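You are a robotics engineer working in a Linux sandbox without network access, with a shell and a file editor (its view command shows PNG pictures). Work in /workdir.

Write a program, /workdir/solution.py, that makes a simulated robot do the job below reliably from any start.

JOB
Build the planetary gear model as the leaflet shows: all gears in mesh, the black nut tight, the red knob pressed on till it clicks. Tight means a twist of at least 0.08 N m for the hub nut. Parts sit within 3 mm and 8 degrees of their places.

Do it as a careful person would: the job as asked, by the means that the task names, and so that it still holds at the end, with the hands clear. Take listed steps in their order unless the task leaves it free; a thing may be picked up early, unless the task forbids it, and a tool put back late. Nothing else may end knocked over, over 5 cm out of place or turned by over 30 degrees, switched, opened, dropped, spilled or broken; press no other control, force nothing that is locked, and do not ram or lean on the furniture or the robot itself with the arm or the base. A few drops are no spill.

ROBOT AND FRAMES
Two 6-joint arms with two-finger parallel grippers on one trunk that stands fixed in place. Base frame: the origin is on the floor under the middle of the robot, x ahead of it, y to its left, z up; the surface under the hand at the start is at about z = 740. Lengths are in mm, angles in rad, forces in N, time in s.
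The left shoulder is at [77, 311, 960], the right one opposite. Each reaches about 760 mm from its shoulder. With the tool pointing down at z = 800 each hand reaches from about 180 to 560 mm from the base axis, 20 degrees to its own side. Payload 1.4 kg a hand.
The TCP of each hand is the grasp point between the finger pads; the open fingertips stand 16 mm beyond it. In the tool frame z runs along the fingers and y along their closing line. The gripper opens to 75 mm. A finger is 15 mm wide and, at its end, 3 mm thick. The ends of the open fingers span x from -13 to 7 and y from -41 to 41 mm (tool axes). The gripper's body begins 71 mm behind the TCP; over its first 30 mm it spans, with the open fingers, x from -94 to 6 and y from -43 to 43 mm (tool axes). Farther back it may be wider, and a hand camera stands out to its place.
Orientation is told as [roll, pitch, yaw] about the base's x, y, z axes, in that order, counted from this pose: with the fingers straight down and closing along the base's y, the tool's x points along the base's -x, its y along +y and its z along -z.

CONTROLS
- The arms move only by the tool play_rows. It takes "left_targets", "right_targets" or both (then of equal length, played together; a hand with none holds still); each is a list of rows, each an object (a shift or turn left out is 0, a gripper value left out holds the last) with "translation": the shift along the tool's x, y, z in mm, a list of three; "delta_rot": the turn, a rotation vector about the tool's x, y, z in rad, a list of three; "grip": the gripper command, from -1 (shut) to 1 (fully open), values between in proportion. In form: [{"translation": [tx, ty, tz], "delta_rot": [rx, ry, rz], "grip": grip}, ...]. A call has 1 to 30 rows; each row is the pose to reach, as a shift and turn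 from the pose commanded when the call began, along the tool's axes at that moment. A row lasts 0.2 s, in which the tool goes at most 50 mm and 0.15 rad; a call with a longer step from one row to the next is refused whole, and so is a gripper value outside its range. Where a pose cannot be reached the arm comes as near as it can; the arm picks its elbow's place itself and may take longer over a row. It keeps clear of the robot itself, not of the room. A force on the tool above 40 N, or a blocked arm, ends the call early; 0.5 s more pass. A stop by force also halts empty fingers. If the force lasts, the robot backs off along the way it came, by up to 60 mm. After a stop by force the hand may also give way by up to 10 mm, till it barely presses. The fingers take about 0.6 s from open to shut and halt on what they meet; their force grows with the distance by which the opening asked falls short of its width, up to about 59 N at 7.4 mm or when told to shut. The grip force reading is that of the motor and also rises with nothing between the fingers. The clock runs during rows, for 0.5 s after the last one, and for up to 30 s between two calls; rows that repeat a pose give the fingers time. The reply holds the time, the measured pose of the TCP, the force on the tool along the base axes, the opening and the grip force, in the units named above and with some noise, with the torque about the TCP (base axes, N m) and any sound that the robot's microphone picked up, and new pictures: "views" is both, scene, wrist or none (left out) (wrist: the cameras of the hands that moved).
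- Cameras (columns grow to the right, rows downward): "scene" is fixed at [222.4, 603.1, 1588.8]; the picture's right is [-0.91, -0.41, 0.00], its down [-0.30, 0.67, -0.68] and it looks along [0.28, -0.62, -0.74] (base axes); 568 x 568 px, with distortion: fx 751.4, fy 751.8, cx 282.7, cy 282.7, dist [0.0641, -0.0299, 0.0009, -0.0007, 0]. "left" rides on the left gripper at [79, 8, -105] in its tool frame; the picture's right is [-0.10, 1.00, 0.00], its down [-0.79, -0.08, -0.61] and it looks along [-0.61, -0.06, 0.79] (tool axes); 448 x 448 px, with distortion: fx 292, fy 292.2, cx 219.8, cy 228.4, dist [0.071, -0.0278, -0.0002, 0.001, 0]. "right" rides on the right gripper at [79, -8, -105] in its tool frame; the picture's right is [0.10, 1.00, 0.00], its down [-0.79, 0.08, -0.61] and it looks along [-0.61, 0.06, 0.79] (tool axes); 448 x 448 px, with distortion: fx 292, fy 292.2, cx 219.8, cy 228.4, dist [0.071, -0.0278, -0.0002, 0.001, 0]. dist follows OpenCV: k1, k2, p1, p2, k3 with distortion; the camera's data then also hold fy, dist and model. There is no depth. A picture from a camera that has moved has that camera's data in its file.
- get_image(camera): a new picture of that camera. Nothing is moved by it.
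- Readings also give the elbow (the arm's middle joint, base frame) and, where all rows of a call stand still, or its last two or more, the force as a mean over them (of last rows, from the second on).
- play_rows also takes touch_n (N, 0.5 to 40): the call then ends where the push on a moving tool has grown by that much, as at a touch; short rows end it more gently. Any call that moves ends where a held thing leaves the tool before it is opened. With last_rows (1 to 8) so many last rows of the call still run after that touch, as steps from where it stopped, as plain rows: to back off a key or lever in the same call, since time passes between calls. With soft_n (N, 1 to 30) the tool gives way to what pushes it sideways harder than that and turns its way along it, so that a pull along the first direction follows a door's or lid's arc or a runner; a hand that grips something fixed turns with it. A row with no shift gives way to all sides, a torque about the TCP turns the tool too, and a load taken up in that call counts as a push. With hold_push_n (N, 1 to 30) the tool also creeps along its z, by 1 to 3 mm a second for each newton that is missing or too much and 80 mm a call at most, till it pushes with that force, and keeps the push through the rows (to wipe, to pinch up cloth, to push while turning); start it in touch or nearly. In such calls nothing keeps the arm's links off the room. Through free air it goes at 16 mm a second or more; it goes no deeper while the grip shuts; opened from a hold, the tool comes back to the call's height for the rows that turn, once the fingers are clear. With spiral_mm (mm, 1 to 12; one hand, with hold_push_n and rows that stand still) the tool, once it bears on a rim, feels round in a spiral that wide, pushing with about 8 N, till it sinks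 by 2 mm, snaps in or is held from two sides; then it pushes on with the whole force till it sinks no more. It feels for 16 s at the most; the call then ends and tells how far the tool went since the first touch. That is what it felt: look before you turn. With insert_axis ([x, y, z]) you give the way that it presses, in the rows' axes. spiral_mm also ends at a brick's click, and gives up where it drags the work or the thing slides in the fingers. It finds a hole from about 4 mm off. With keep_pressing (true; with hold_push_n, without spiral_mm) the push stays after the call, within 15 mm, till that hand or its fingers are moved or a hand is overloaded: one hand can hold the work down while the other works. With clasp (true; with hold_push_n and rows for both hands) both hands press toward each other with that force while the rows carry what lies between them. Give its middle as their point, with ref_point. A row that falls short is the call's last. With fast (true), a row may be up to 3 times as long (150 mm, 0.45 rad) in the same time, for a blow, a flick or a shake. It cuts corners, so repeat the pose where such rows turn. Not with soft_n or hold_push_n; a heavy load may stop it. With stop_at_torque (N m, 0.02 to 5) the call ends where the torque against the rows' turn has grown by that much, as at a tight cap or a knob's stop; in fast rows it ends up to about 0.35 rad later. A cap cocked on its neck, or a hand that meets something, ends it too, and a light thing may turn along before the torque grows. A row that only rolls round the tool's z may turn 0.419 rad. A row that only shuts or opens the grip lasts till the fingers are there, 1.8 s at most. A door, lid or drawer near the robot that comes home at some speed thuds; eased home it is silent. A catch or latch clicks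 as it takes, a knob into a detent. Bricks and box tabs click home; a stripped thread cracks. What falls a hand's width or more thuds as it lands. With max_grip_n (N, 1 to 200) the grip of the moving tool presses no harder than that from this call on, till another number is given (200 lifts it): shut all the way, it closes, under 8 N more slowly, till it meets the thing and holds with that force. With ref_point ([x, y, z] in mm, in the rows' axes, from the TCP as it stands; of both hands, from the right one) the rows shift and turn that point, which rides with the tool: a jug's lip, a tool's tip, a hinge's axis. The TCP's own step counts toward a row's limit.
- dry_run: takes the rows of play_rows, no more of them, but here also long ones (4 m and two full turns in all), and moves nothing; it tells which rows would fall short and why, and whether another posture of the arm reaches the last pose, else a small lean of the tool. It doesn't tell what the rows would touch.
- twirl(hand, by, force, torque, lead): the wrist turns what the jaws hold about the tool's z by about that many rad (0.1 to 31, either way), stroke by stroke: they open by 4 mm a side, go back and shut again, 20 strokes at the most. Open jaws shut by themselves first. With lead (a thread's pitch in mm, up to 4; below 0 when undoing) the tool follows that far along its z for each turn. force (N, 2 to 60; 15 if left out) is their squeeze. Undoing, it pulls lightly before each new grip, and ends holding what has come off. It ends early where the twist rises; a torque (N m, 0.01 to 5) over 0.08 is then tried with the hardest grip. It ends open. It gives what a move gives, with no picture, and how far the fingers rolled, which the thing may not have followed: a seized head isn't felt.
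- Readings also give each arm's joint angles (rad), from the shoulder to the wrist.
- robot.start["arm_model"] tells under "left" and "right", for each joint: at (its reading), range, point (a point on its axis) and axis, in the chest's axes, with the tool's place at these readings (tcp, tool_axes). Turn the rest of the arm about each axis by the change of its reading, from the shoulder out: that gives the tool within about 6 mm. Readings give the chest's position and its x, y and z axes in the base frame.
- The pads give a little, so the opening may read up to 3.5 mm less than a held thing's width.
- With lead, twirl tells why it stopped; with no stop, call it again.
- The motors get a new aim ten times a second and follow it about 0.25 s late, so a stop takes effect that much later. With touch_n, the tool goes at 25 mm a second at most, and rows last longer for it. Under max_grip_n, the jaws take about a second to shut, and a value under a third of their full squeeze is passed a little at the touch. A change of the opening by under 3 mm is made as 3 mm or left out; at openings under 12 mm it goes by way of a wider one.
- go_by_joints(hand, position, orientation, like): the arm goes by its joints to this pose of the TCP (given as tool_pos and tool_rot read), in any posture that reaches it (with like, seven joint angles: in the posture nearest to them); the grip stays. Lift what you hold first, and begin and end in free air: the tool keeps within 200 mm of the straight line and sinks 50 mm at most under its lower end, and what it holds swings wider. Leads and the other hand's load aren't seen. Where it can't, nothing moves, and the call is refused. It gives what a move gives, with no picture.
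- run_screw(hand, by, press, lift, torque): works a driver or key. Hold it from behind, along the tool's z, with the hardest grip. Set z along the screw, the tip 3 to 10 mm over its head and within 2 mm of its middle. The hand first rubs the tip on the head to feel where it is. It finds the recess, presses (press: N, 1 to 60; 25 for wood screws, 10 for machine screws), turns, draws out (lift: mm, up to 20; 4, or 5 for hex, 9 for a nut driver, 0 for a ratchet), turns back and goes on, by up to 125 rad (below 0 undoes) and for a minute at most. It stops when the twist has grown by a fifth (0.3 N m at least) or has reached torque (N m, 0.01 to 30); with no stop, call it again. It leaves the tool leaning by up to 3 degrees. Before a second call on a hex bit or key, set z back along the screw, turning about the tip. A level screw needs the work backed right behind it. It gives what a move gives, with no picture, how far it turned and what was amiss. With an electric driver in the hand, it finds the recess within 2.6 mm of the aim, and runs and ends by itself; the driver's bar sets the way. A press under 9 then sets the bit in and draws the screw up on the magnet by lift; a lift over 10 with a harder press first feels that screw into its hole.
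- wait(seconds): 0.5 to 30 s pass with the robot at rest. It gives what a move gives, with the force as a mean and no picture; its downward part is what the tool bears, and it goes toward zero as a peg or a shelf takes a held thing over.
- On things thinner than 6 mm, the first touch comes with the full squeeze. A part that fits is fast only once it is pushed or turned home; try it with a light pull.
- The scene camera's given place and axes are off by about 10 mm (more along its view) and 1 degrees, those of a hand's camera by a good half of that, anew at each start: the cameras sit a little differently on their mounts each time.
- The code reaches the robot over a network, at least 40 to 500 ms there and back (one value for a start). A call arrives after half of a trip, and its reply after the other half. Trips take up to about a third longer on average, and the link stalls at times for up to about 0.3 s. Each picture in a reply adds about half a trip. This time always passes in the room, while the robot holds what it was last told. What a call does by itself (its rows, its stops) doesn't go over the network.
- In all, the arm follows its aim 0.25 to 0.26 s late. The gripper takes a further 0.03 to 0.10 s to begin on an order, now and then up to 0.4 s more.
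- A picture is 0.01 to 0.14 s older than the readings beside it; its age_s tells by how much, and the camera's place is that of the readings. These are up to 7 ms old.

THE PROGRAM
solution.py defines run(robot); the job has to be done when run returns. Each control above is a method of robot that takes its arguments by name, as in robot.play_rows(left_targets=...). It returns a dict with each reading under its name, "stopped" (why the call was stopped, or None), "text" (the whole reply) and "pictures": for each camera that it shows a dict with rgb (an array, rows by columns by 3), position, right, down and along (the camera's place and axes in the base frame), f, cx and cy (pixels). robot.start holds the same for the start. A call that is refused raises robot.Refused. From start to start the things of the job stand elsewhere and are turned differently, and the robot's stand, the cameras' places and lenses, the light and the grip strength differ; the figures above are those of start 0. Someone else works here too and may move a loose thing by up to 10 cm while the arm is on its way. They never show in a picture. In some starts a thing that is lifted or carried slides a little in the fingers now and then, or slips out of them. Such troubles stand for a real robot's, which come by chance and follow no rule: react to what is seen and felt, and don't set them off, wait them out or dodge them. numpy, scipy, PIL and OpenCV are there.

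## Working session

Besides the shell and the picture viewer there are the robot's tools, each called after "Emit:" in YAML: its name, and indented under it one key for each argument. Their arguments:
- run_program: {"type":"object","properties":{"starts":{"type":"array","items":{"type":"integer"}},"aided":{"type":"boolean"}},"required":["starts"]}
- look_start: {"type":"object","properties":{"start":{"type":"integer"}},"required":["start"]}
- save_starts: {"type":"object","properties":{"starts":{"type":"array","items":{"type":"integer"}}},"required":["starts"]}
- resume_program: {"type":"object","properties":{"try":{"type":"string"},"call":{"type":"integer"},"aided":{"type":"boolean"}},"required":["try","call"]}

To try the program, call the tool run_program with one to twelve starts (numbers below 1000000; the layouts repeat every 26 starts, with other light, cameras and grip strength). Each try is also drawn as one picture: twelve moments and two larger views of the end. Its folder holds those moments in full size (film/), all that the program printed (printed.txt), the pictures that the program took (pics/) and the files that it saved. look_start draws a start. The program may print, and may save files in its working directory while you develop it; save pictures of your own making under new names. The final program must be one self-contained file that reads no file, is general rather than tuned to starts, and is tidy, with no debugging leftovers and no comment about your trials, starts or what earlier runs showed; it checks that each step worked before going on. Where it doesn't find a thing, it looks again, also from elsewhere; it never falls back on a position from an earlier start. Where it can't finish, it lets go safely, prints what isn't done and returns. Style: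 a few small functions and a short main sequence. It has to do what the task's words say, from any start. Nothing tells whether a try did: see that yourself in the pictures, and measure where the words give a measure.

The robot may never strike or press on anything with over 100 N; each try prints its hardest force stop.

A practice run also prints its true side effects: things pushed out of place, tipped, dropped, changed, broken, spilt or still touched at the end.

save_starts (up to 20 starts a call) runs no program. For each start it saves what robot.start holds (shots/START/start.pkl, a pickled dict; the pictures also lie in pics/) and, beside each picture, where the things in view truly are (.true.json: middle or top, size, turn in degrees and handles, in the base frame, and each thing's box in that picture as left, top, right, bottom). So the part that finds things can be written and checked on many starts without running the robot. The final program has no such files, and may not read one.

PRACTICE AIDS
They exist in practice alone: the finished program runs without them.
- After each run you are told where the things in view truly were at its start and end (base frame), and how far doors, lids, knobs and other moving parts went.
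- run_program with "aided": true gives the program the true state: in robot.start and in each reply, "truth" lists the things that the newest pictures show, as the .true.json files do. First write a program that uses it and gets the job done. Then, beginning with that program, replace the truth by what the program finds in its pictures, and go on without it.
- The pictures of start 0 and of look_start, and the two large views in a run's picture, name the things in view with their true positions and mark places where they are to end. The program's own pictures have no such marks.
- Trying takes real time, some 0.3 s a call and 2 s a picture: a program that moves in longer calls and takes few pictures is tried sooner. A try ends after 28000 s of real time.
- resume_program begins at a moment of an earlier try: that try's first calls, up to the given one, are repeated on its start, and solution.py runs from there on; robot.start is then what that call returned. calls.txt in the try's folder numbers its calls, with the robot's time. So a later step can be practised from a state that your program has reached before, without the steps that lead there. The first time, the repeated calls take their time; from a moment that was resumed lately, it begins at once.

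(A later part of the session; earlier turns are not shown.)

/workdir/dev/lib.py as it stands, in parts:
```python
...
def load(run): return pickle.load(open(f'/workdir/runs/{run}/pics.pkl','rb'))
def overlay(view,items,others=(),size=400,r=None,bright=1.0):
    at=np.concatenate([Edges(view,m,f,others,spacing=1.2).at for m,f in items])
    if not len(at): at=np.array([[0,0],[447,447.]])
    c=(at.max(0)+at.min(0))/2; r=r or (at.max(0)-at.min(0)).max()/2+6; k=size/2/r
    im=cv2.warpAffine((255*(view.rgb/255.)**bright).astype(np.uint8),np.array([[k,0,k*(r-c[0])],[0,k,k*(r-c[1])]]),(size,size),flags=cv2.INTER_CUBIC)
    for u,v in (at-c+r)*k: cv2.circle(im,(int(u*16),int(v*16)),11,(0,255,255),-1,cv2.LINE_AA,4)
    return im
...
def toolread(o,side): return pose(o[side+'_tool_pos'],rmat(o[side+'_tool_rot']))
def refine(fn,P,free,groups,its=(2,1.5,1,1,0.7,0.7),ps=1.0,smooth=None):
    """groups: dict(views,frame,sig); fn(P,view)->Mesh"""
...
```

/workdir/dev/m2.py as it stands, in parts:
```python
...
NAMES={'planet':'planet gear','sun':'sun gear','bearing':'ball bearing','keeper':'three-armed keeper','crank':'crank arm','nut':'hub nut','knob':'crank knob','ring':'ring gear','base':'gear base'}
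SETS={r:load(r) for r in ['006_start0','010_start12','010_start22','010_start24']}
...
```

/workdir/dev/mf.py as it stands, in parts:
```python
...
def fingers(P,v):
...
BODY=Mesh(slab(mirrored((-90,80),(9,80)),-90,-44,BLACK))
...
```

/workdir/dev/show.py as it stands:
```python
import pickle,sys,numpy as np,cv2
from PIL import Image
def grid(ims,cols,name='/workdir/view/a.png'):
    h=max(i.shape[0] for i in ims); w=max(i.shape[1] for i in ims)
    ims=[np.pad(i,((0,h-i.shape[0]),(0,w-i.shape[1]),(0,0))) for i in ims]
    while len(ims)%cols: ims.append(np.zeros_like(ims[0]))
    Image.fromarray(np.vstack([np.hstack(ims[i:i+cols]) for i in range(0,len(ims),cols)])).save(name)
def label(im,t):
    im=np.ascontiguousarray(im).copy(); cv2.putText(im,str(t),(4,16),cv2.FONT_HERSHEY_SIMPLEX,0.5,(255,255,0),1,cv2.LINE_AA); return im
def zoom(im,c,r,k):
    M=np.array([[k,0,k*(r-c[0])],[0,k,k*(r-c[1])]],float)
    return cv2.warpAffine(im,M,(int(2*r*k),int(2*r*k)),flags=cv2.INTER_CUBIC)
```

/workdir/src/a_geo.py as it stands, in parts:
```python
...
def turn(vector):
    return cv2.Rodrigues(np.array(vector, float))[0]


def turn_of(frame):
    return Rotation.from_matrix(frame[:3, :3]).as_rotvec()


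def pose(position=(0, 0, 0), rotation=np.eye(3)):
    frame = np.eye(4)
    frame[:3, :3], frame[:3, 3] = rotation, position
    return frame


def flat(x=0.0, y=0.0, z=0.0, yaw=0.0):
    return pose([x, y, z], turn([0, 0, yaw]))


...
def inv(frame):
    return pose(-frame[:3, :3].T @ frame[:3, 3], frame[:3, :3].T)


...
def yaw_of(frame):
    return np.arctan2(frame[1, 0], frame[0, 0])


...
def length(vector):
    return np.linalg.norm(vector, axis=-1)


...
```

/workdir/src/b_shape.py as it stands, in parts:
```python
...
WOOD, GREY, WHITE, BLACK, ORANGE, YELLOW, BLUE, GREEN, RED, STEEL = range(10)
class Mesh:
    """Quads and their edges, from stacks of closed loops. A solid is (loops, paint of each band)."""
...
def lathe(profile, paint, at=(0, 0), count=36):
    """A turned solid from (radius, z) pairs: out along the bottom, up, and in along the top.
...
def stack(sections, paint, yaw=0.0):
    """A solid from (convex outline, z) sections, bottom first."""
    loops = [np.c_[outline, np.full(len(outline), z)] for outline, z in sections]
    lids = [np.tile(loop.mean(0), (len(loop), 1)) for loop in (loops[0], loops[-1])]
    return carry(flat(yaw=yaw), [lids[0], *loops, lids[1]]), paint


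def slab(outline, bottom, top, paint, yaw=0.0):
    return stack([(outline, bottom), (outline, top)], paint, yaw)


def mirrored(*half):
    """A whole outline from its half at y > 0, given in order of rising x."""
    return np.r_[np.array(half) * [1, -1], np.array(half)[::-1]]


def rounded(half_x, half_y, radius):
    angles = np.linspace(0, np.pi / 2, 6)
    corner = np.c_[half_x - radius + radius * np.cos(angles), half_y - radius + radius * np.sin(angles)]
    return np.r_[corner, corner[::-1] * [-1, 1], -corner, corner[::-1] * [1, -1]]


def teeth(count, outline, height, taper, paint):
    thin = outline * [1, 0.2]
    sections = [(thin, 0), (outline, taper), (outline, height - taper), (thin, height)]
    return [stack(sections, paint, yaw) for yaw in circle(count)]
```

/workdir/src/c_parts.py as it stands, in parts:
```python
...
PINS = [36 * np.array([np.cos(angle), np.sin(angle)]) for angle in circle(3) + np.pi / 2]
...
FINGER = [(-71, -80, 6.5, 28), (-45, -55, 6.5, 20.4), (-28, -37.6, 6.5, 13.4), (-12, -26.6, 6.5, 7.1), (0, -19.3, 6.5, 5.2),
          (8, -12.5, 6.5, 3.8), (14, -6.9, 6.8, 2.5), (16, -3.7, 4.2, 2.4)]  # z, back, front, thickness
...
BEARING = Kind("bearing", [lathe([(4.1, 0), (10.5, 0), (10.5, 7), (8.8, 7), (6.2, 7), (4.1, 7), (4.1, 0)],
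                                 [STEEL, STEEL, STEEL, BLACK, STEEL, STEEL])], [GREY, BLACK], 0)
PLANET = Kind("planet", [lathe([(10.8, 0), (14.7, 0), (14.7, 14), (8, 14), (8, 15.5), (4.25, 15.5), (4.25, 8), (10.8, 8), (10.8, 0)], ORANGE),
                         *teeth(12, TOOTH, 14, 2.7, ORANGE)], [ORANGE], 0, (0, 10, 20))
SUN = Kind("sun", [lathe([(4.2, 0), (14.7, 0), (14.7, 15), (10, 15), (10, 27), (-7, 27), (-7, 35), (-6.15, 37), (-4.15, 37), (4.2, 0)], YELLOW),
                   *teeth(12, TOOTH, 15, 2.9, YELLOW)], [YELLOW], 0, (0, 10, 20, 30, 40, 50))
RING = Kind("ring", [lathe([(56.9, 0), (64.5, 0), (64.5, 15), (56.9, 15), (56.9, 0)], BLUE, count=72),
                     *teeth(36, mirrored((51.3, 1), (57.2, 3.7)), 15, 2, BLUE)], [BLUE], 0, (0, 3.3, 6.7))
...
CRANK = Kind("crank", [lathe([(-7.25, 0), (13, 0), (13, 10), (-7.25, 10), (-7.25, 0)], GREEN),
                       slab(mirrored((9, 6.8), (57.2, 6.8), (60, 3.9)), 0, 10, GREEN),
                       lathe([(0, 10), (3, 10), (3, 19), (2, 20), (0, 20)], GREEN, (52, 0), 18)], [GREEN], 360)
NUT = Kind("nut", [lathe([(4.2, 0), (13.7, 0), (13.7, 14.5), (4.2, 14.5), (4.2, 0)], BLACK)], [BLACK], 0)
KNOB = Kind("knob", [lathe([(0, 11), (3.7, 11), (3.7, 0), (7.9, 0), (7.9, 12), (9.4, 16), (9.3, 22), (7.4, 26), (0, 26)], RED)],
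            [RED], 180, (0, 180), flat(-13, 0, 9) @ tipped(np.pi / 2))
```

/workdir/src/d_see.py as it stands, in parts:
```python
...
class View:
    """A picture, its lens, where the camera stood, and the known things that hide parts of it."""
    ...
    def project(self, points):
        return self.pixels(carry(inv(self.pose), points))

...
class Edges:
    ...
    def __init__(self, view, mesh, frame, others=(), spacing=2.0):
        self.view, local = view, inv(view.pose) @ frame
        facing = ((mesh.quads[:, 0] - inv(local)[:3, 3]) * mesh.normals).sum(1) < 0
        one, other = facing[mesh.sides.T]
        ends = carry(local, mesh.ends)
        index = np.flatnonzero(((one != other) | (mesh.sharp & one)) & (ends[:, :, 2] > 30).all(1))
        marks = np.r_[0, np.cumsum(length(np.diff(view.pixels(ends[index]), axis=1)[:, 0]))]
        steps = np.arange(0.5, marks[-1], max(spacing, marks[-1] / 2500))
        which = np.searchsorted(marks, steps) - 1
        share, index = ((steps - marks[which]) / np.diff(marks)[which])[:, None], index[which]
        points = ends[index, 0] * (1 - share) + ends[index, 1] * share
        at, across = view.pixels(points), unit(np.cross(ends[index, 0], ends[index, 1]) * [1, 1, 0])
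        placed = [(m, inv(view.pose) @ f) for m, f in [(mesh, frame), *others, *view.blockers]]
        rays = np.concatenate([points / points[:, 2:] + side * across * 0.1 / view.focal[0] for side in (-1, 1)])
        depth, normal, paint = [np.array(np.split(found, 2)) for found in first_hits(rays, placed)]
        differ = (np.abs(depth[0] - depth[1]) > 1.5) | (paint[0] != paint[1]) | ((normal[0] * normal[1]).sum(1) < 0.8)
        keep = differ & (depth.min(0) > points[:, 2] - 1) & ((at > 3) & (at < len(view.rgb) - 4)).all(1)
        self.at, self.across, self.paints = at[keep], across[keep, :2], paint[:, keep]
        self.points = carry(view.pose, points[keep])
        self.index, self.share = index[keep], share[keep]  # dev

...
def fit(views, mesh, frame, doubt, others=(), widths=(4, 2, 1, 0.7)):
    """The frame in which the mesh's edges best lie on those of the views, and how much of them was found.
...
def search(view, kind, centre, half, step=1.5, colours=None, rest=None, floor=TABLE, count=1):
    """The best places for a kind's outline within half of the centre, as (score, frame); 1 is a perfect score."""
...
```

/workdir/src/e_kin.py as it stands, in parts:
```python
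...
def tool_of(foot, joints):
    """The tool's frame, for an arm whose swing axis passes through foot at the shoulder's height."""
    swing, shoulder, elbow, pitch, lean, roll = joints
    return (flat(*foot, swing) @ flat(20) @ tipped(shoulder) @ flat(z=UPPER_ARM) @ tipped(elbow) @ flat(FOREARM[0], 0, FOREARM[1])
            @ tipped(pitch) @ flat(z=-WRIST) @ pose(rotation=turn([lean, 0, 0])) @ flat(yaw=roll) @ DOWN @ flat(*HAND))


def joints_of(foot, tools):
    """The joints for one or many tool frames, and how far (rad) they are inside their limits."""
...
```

```bash
cd /workdir/dev; cat > mf3.py <<'E'
from lib import *
import mf
from mf import ZS
H=pickle.load(open('handeye.pkl','rb')); M=pickle.load(open('mounts.pkl','rb'))
ZS=[16,14,8,0,-12,-28]
P={}
for i,(z,b,f,t) in enumerate(FINGER[::-1][:6]): P.update({f'b{i}':b,f'f{i}':f,f't{i}':t})
P.update(gap=0.3,gs=0.0,fs=0.0,tip=16)
def fing(P,v):
    s=[]
    for sg in(1,-1):
        sec=[]
        for i,z in list(enumerate(ZS))[::-1]:
            g=v.opening/2+P['gap']+P['gs']*(16-z)/44; lo,hi=sorted([sg*g,sg*(g+P[f't{i}'])]); f=P['f0'] if i==0 else P['f1']+P['fs']*(14-z)/42
            sec.append((np.array([[P[f'b{i}'],lo],[f,lo],[f,hi],[P[f'b{i}'],hi]]),z+P['tip']-16))
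        s.append(stack(sec,BLACK))
    return Mesh(*s)
CUT=Mesh(slab(mirrored((-94,80),(9,80)),-100,-25,BLACK))
groups=[]
for r in ['010_start12','010_start22','011_start0','011_start12','011_start22']:
    A=load(r)
    for side in('right','left'):
        g=[]
        for tag,pic,o in A:
            if tag=='finger' and o['side']==side and o[side+'_opening']>5:
                v=View(pic); v.opening=o[side+'_opening']; v.pose=H[r[4:],side]; v.blockers=[(CUT,np.eye(4))]; g.append(v)
        groups.append(dict(views=g,frame=np.eye(4),prior=np.eye(4),sig=[.7,.7,.7,.003,.003,.003],name=r+side))
P=refine(fing,P,['gap','gs','fs','f0','f1','tip']+[f'{c}{i}' for c in 'bt' for i in range(6)],groups,its=(3,3,2,1.5,1,1,.7,.7),ps=1.5)
for g in groups: print(g['name'],g['frame'][:3,3],np.degrees(turn_of(g['frame'])))
E
cat > mg.py <<'E'
from lib import *
P=dict(half=74.4,bev=0.5,low=0.0,corner=8,pin_r=3.8,pin_sh=40,pin_top=42,pin_rt=2,col_r=6,col_h=0.5,sh_r=3.8,sh_sh=63,sh_rt=2.8,top=15.5)
def base(P,v):
    g=type('o',(),P); o=rounded(g.half,g.half,g.corner)
    return Mesh(slab(o,g.low,g.top,GREY),lathe([(0,g.top),(g.sh_r,g.top),(g.sh_r,g.sh_sh),(g.sh_rt,64),(0,64)],STEEL,count=18),
      *[lathe([(0,g.top),(g.col_r,g.top),(g.col_r,g.top+g.col_h),(g.pin_r,g.top+g.col_h),(g.pin_r,g.pin_sh),(g.pin_rt,g.pin_top),(0,g.pin_top)],STEEL,at,18) for at in PINS])
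groups=[]
for r in ['012_start0','012_start12','012_start22']:
    for x in pickle.load(open(f'ba_{r}.pkl','rb'))[::2]:
        v=View(x['pic']); v.pose=x['cam']; v.blockers=[(fingers(75),x['T']),(BODY,x['T'])]
        groups.append(dict(views=[v],frame=x['f'],sig=[10,10,10,.1,.1,.1]))
P=refine(base,P,[k for k in P if k!='bev'],groups,its=(1.5,1,1,.7,.7))
g=sorted(groups,key=lambda g:length(g['views'][0].pose[:3,3]-g['frame'][:3,3]))
grid([overlay(x['views'][0],[(base(P,0),x['frame'])],size=600) for x in g[:3]]+[overlay(x['views'][0],[(Mesh(*base(P,0).solids[1:]),x['frame'])],size=600) for x in g[3:6]],3)
E
python mf3.py > /tmp/a.txt & python mg.py; wait; cat /tmp/a.txt
```

```text
half=74.11 low=-1.20 corner=6.97 pin_r=3.76 pin_sh=39.44 pin_top=41.05 pin_rt=2.24 col_r=6.20 col_h=0.05 sh_r=3.82 sh_sh=62.20 sh_rt=2.95 top=14.02 w 0.56 rms 0.33
gap=-0.10 gs=1.35 fs=0.14 f0=0.18 f1=6.87 tip=15.20 b0=3.24 b1=-4.85 b2=-11.49 b3=-19.50 b4=-26.60 b5=-37.60 t0=2.40 t1=2.92 t2=3.83 t3=4.99 t4=6.69 t5=12.52 w 0.52 rms 0.31
010_start12right [1.16 1.24 0.07] [-0.2  -0.03  0.1 ]
010_start12left [-0.58 -0.69  0.98] [-0.22 -0.02 -0.01]
010_start22right [ 0.05 -0.28 -0.82] [ 0.08 -0.05 -0.09]
010_start22left [-0.29 -0.42 -0.58] [0.05 0.   0.04]
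011_start0right [ 0.05  0.11 -0.49] [-0.12  0.07  0.19]
011_start0left [0.52 0.   0.8 ] [-0.11  0.05  0.18]
011_start12right [1.1  1.28 0.2 ] [-0.21 -0.07  0.13]
011_start12left [-0.57 -0.7   1.  ] [-0.23 -0.01 -0.05]
011_start22right [ 0.08 -0.28 -0.74] [ 0.07 -0.1  -0.11]
011_start22left [-0.24 -0.41 -0.6 ] [ 0.08 -0.03  0.06]
```

View /workdir/view/a.png

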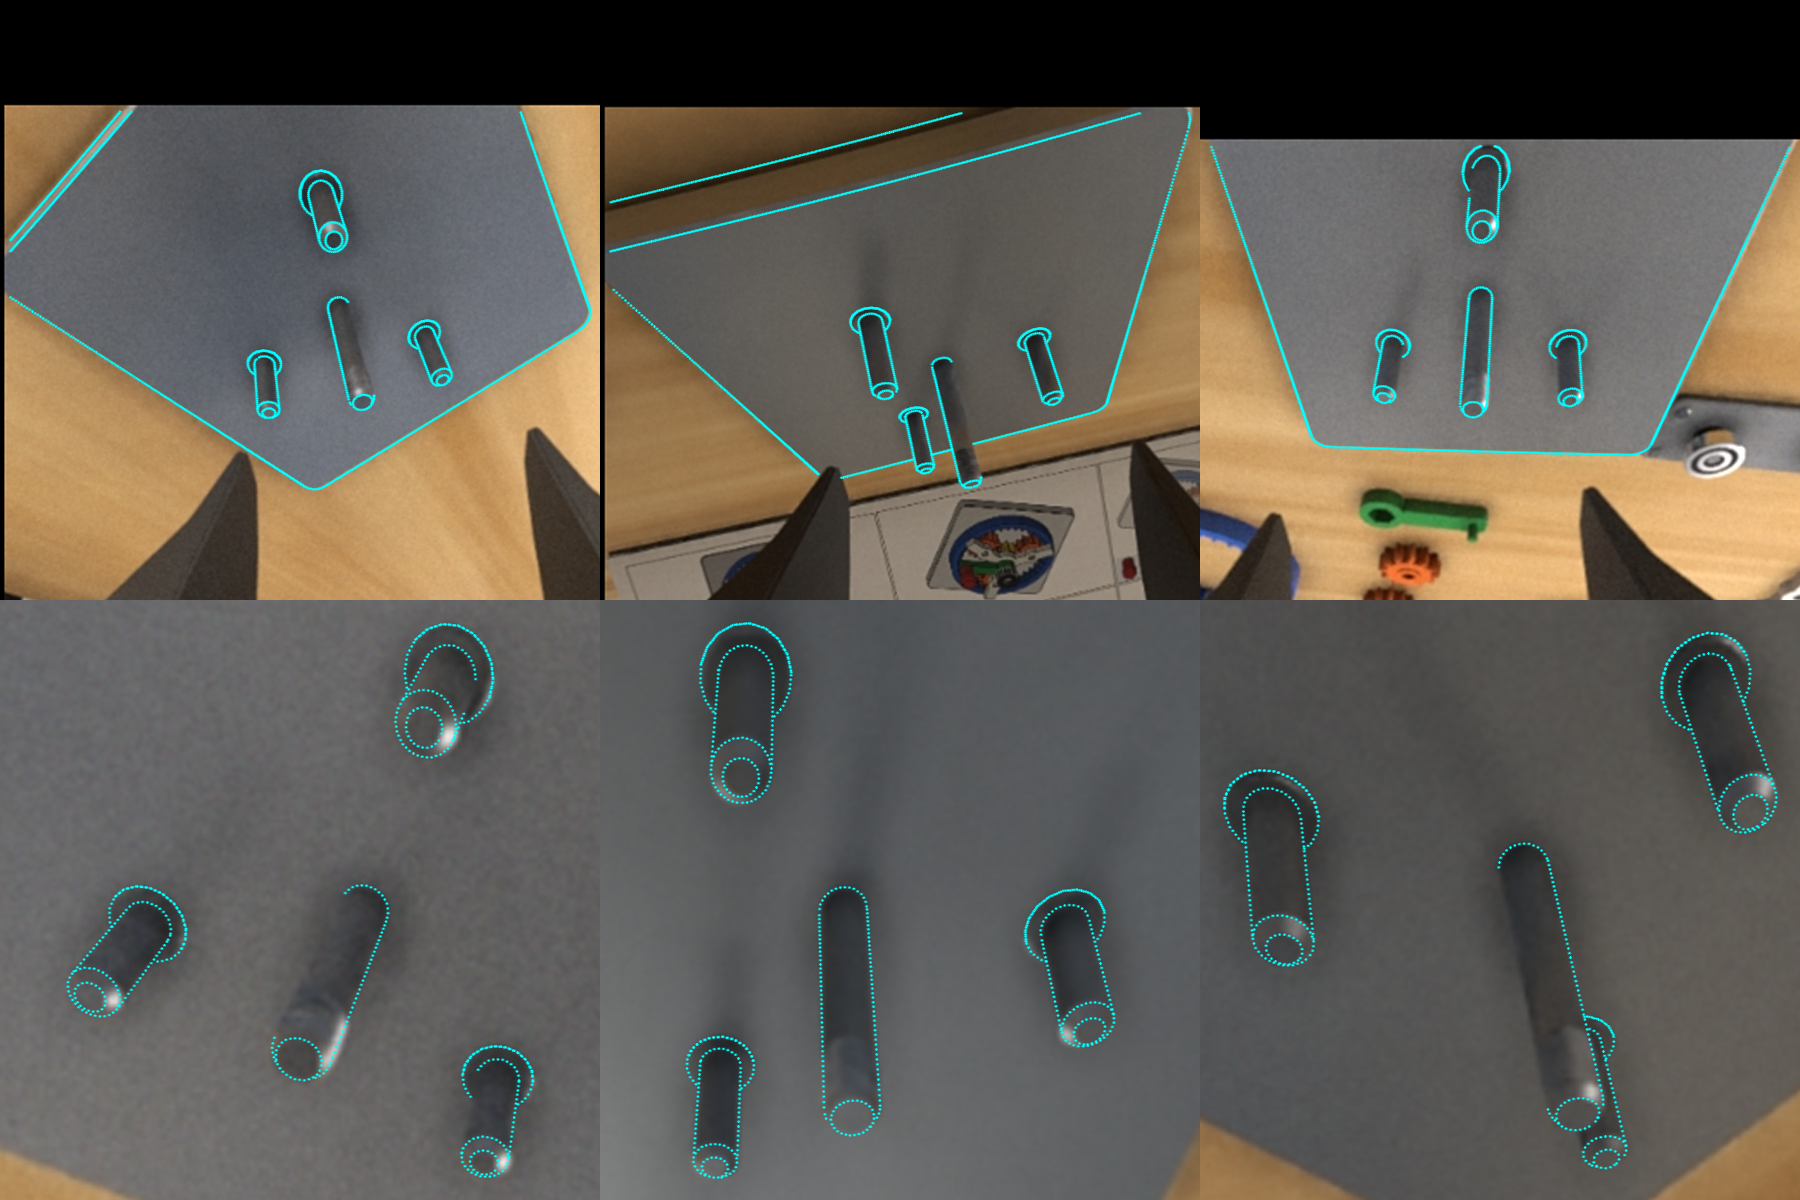

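```bash
cd /workdir/dev; sed -i 's/(depth.min(0) > points\[:, 2\] - 1)/(depth.min(0) > points[:, 2] - 4)/' ../src/d_see.py
python - <<'E'
s=open('mg.py').read()
s=s.replace("P=dict(half=74.4,bev=0.5,low=0.0,corner=8,pin_r=3.8,pin_sh=40,pin_top=42,pin_rt=2,col_r=6,col_h=0.5,sh_r=3.8,sh_sh=63,sh_rt=2.8,top=15.5)","P=dict(half=75,bev=1.0,bevh=1.0,low=3.0,corner=8,pin_r=3.8,pin_sh=39.4,pin_top=41,pin_rt=2.2,col_r=6,col_h=0.3,sh_r=3.8,sh_sh=62.5,sh_rt=2.9,top=14.5)")
s=s.replace("slab(o,g.low,g.top,GREY)","stack([(o,g.low),(o,g.top-g.bevh),(rounded(g.half-g.bev,g.half-g.bev,g.corner-g.bev),g.top)],GREY)").replace("k!='bev'","k!='half'").replace("its=(1.5,1,1,.7,.7)","its=(1.5,1,1,.7,.7,.7,.7)")
s=s.replace("size=600) for x in g[:3]]+[overlay(x['views'][0],[(Mesh(*base(P,0).solids[1:]),x['frame'])],size=600) for x in g[3:6]],3)","size=800) for x in g[1:7:3]],2)")
open('mg.py','w').write(s)
s=open('mf3.py').read()
s=s.replace("ZS=[16,14,8,0,-12,-28]","ZS=[16,14.5,11,0,-12,-28]").replace("P.update(gap=0.3,gs=0.0,fs=0.0,tip=16)","P.update(gap=0.0,gs=1.3,f0=1.5,b0=-1.5,f1=4,b1=-4.5,f2=6.8,b2=-8.5,tip=16)")
s=s.replace("P['f0'] if i==0 else P['f1']+P['fs']*(14-z)/42","P[f'f{min(i,2)}']").replace("['gap','gs','fs','f0','f1','tip']+[f'{c}{i}' for c in 'bt' for i in range(6)]","['gap','gs','f1','f2','t0']+[f'{c}{i}' for c in 'bt' for i in range(1,6)]")
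open('mf3.py','w').write(s)
E
cat > mh.py <<'E'
from lib import *
import m2
H=pickle.load(open('handeye.pkl','rb')); s0=pickle.load(open('../shots/0/start.pkl','rb'))
O=lambda P:type('o',(),P)
def gear(g): return mirrored((g.root-.5,g.w0),(17.5,g.w1),(g.tip,g.w2))
DEF={
'planet':(dict(root=14.7,h=14,hub=8,bore=4.25,w0=2.6,w1=2.2,tip=20.3,w2=.5,taper=2.7,th=14),lambda g:[lathe([(10.8,0),(g.root,0),(g.root,g.h),(g.hub,g.h),(g.hub,15.5),(g.bore,15.5),(g.bore,8),(10.8,8),(10.8,0)],ORANGE),*teeth(12,gear(g),g.th,g.taper,ORANGE)],PLANET),
'sun':(dict(root=14.7,h=15,neck=10,nt=27,hexa=7,hz=35,ht=6.15,bore=4.15,w0=2.6,w1=2.2,tip=20.3,w2=.5,taper=2.7,th=15),lambda g:[lathe([(4.2,0),(g.root,0),(g.root,g.h),(g.neck,g.h),(g.neck,g.nt),(-g.hexa,g.nt),(-g.hexa,g.hz),(-g.ht,37),(-g.bore,37),(4.2,0)],YELLOW),*teeth(12,gear(g),g.th,g.taper,YELLOW)],SUN),
'crank':(dict(h=10,hub=13,hexa=7.25,w=6.8,pr=3,top=20,pin=52,cham=1.0),lambda g:[lathe([(-g.hexa,0),(g.hub,0),(g.hub,g.h),(-g.hexa,g.h),(-g.hexa,0)],GREEN),slab(mirrored((9,g.w),(57.2,g.w),(60,3.9)),0,g.h,GREEN),lathe([(0,g.h),(g.pr,g.h),(g.pr,g.top-g.cham),(g.pr-g.cham,g.top),(0,g.top)],GREEN,(g.pin,0),18)],CRANK),
'nut':(dict(h=14.5,bore=4.2),lambda g:[lathe([(g.bore,0),(13.7,0),(13.7,g.h),(g.bore,g.h),(g.bore,0)],BLACK)],NUT),
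'knob':(dict(bore=3.7,r0=7.9,r1=7.9,r2=9.2,r3=9.4,r4=9,r5=7.4),lambda g:[lathe([(0,11),(g.bore,11),(g.bore,0),(g.r0,0),(g.r1,12),(g.r2,15.5),(g.r3,19),(g.r4,22.5),(g.r5,26),(0,26)],RED)],KNOB),
'bearing':(dict(h=7,rs=8.8,ri=6.2,rb=4.1),lambda g:[lathe([(g.rb,0),(10.5,0),(10.5,g.h),(g.rs,g.h),(g.ri,g.h),(g.rb,g.h),(g.rb,0)],[STEEL,STEEL,STEEL,BLACK,STEEL,STEEL])],BEARING),
'ring':(dict(ri=56.9,h=15,tip=51.3,w0=1,w1=3.7,taper=2),lambda g:[lathe([(g.ri,0),(64.5,0),(64.5,g.h),(g.ri,g.h),(g.ri,0)],BLUE,count=72),*teeth(36,mirrored((g.tip,g.w0),(g.ri+.3,g.w1)),g.h,g.taper,BLUE)],RING),
}
ERR={('start0','right'):[1,-5,0,-1,-8,21],('start0','left'):[18,-2,-3,5,-47,9],('start12','right'):[-1,-8,3,-19,2,28],('start12','left'):[-15,0,-6,21,39,-56],('start22','right'):[11,-5,6,-33,-30,-51],('start22','left'):[-12,-6,7,-21,15,-53]}
NOM={side:inv(toolread(s0,side))@View(s0['pictures'][side]).pose for side in('left','right')}
def trueview(pic,start,side,opening=75):
    v=View(pic); foot=np.array([60,300 if side=='left' else -300,960.]); q=joints_of(foot,v.pose@inv(NOM[side]))[0]
    s,e,p=q[1],q[1]+q[2],q[1]+q[2]+q[3]
    q=q+np.array(ERR[start,side])/1e3+np.array([0,9.85*np.sin(s)-6.7*np.cos(e),7.4*np.cos(e),-7.1*np.sin(p),0,0])/1e3
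    T=tool_of(foot,q); v.pose=T@H[start,side]; v.blockers=[(fingers(opening),T),(BODY,T)]; v.tool=T; return v
def views_of(kind):
    for r,A in m2.SETS.items():
        if '24' in r: continue
        for i,(tag,pic,o) in enumerate(A):
            if tag in(kind,m2.NAMES[kind]):
                side=o.get('side') or ('right' if i<13 else 'left'); v=trueview(pic,r[4:],side); v.name=f'{r[9:]}:{i}'
                yield v,min([t for t in o['truth'] if t['name']==m2.NAMES[kind]],key=lambda t:length(v.project(np.array(t['centre'],float))-[224,130]))
if __name__=='__main__':
  ims=[]
  for kind in sys.argv[1:]:
    P,fn,K=DEF[kind]; groups=[]
    for v,t in views_of(kind):
        if kind=='bearing': sc,f=0,flat(*t['centre'][:2],752)
        else: sc,f=search(v,K,t['centre'][:2],60,1.0)[0]
        f,s=max([fit([v],K.mesh,pose(f[:3,3]+(0 if kind!='knob' else 26*f[:3,2]*(tw>0)),turn([0,0,tw])@f[:3,:3]),[4,4,1.5,.01,.01,.15]) for tw in K.twins],key=lambda x:x[1])
        groups.append(dict(views=[v],frame=f,sig=[4,4,2,.01,.01,.1]))
        print(v.name,'%.2f %.2f'%(sc,s),f[:3,3]-[*t['centre'][:2],t['foot_top_z'][0]],'%.0f'%(np.degrees(yaw_of(f))-t['yaw']),end=' | ')
    print(); print(kind,end=' '); P=refine(lambda P,v:Mesh(*fn(O(P))),P,list(P),groups,its=(1,1,.7,.7,.7),ps=.5)
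    ims+=[overlay(groups[i]['views'][0],[(Mesh(*fn(O(P))),groups[i]['frame'])],size=260,bright=.7) for i in np.linspace(0,len(groups)-1,6).astype(int)]
  grid(ims,6,'/workdir/view/b.png')
E
(python mf3.py | head -1; python mh.py planet sun crank nut knob bearing ring) > /tmp/a.txt 2>&1 & python mg.py; wait; cat /tmp/a.txt
```

```text
bev=1.00 bevh=-0.04 low=1.01 corner=7.24 pin_r=3.84 pin_sh=28.60 pin_top=39.18 pin_rt=3.81 col_r=6.00 col_h=-3.64 sh_r=3.83 sh_sh=62.62 sh_rt=2.98 top=13.43 w 0.57 rms 0.35
gap=-0.31 gs=1.49 f1=0.40 f2=6.83 t0=2.40 b1=7.58 b2=-4.83 b3=-16.70 b4=-26.60 b5=-37.60 t1=2.50 t2=2.99 t3=4.70 t4=6.13 t5=11.22 w 0.49 rms 0.35
0:13 0.70 0.43 [-4.22 -2.36  0.28] 46 | 0:14 0.69 0.48 [-3.54 -2.02  1.42] 45 | 12:12 0.82 0.53 [-6.73  1.44  0.6 ] 195 | 12:13 0.75 0.51 [-5.34  1.13  1.94] 195 | 12:14 0.59 0.54 [-4.38  3.26  2.72] 165 | 12:15 0.54 0.24 [-5.53  3.41 -2.16] 196 | 22:12 0.58 0.53 [ 0.08 -0.19  0.43] 194 | 
planet root=14.62 h=14.00 hub=7.91 bore=4.45 w0=2.53 w1=2.28 tip=20.50 w2=0.62 taper=2.54 th=14.10 w 0.46 rms 0.45
0:18 0.64 0.21 [-7.5  -2.2  -1.11] -6 | 12:16 0.69 0.53 [-6.92  4.1   0.4 ] -120 | 12:17 0.66 0.55 [-6.71 -0.33  1.92] -120 | 12:18 0.63 0.33 [-4.96  2.27  0.81] -120 | 12:19 0.57 0.25 [-6.21  2.93 -1.98] -119 | 22:13 0.73 0.52 [0.24 2.13 0.72] 180 | 22:14 0.68 0.52 [ 0.66 -0.94  1.2 ] 179 | 22:15 0.63 0.31 [-1.19  1.09 -1.72] 180 | 22:16 0.61 0.26 [-2.8   2.59 -3.37] 179 | 
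sun root=14.56 h=15.12 neck=9.95 nt=26.99 hexa=6.92 hz=35.08 ht=6.07 bore=4.18 w0=2.51 w1=2.12 tip=20.27 w2=0.64 taper=2.96 th=15.36 w 0.41 rms 0.49
0:0 0.92 0.60 [-24.89  -9.91   2.82] 0 | 0:1 0.93 0.65 [-23.71  -8.63   2.52] 0 | 12:27 0.75 0.62 [ -9.12 -21.03   0.15] 1 | 12:28 0.74 0.59 [ -5.75 -21.83   0.33] 2 | 12:29 0.56 0.62 [ -5.64 -21.57  -0.33] 1 | 22:23 0.63 0.64 [ -0.62 -22.74  -3.11] -1 | 22:24 0.56 0.66 [ -0.15 -23.14   1.56] -1 | 22:25 0.59 0.64 [  2.45 -22.9   -0.98] -0 | 
crank h=9.91 hub=13.11 hexa=7.34 w=6.82 pr=2.95 top=20.14 pin=51.99 cham=0.95 w 0.63 rms 0.32
0:2 0.90 0.47 [-2.69 -0.87  2.59] -10 | 0:3 0.77 0.45 [-0.71 -0.46  2.01] -11 | 12:30 0.60 0.29 [-3.36 -6.08 -1.42] 5 | 12:31 0.82 0.41 [ 0.45 -0.33  3.35] 5 | 12:32 0.71 0.37 [ 4.32 -0.67  0.47] 1 | 12:33 0.67 0.46 [ 0.91 -0.41  2.34] 4 | 12:34 0.65 0.44 [-0.55  0.24  2.02] 3 | 22:26 0.77 0.45 [3.26 0.14 1.6 ] 97 | 22:27 0.65 0.46 [2.16 0.8  1.91] 101 | 22:28 0.64 0.48 [0.56 1.62 1.42] 101 | 
nut h=10.89 bore=4.28 w 0.50 rms 0.42
0:4 0.91 0.61 [-15.49  -6.44  10.06] 176 | 0:5 0.84 0.66 [-13.87  -5.06  11.07] 3 | 12:35 0.88 0.62 [-16.41  -7.49  10.86] 65 | 12:36 0.71 0.63 [-15.11  -7.55  12.09] 302 | 12:37 0.67 0.62 [-15.34  -7.64  12.12] 175 | 22:29 0.86 0.65 [-8.98 -2.86  8.81] -1 | 22:30 0.73 0.53 [-8.88 -1.64  9.53] -1 | 22:31 0.70 0.29 [25.68  9.17  9.25] 33 | 
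knob bore=3.83 r0=7.89 r1=8.06 r2=9.54 r3=9.39 r4=9.46 r5=7.47 w 0.59 rms 0.27
0:15 0.00 0.33 [-2.11 -2.87 -0.03] 90 | 0:16 0.00 0.51 [-2.23 -2.36  0.41] 91 | 12:20 0.00 0.41 [-4.77  3.47  0.62] 90 | 12:21 0.00 0.50 [-4.38  1.06  1.71] 88 | 12:22 0.00 0.65 [-3.32  4.52  1.34] 91 | 12:23 0.00 0.59 [-3.24  3.76  1.6 ] 91 | 22:17 0.00 0.49 [ 1.12  0.88 -0.43] 91 | 22:18 0.00 0.46 [ 1.25 -1.75  0.85] 89 | 22:19 0.00 0.60 [1.11 1.21 0.64] 90 | 22:20 0.00 0.58 [0.99 0.83 0.19] 90 | 
bearing h=7.08 rs=8.76 ri=5.97 rb=4.16 w 0.52 rms 0.36
0:6 0.52 0.58 [-2.46 -1.22  2.37] 90 | 0:7 0.48 0.58 [-3.16 -1.63  2.27] 90 | 12:38 0.43 0.51 [ 1.21 -2.9   1.19] 100 | 12:39 0.40 0.51 [0.5 0.7 1.6] 100 | 22:32 0.31 0.54 [ 3.56 -0.16 -1.43] 160 | 
ring ri=56.92 h=15.18 tip=51.36 w0=1.06 w1=3.77 taper=1.92 w 0.55 rms 0.40
```

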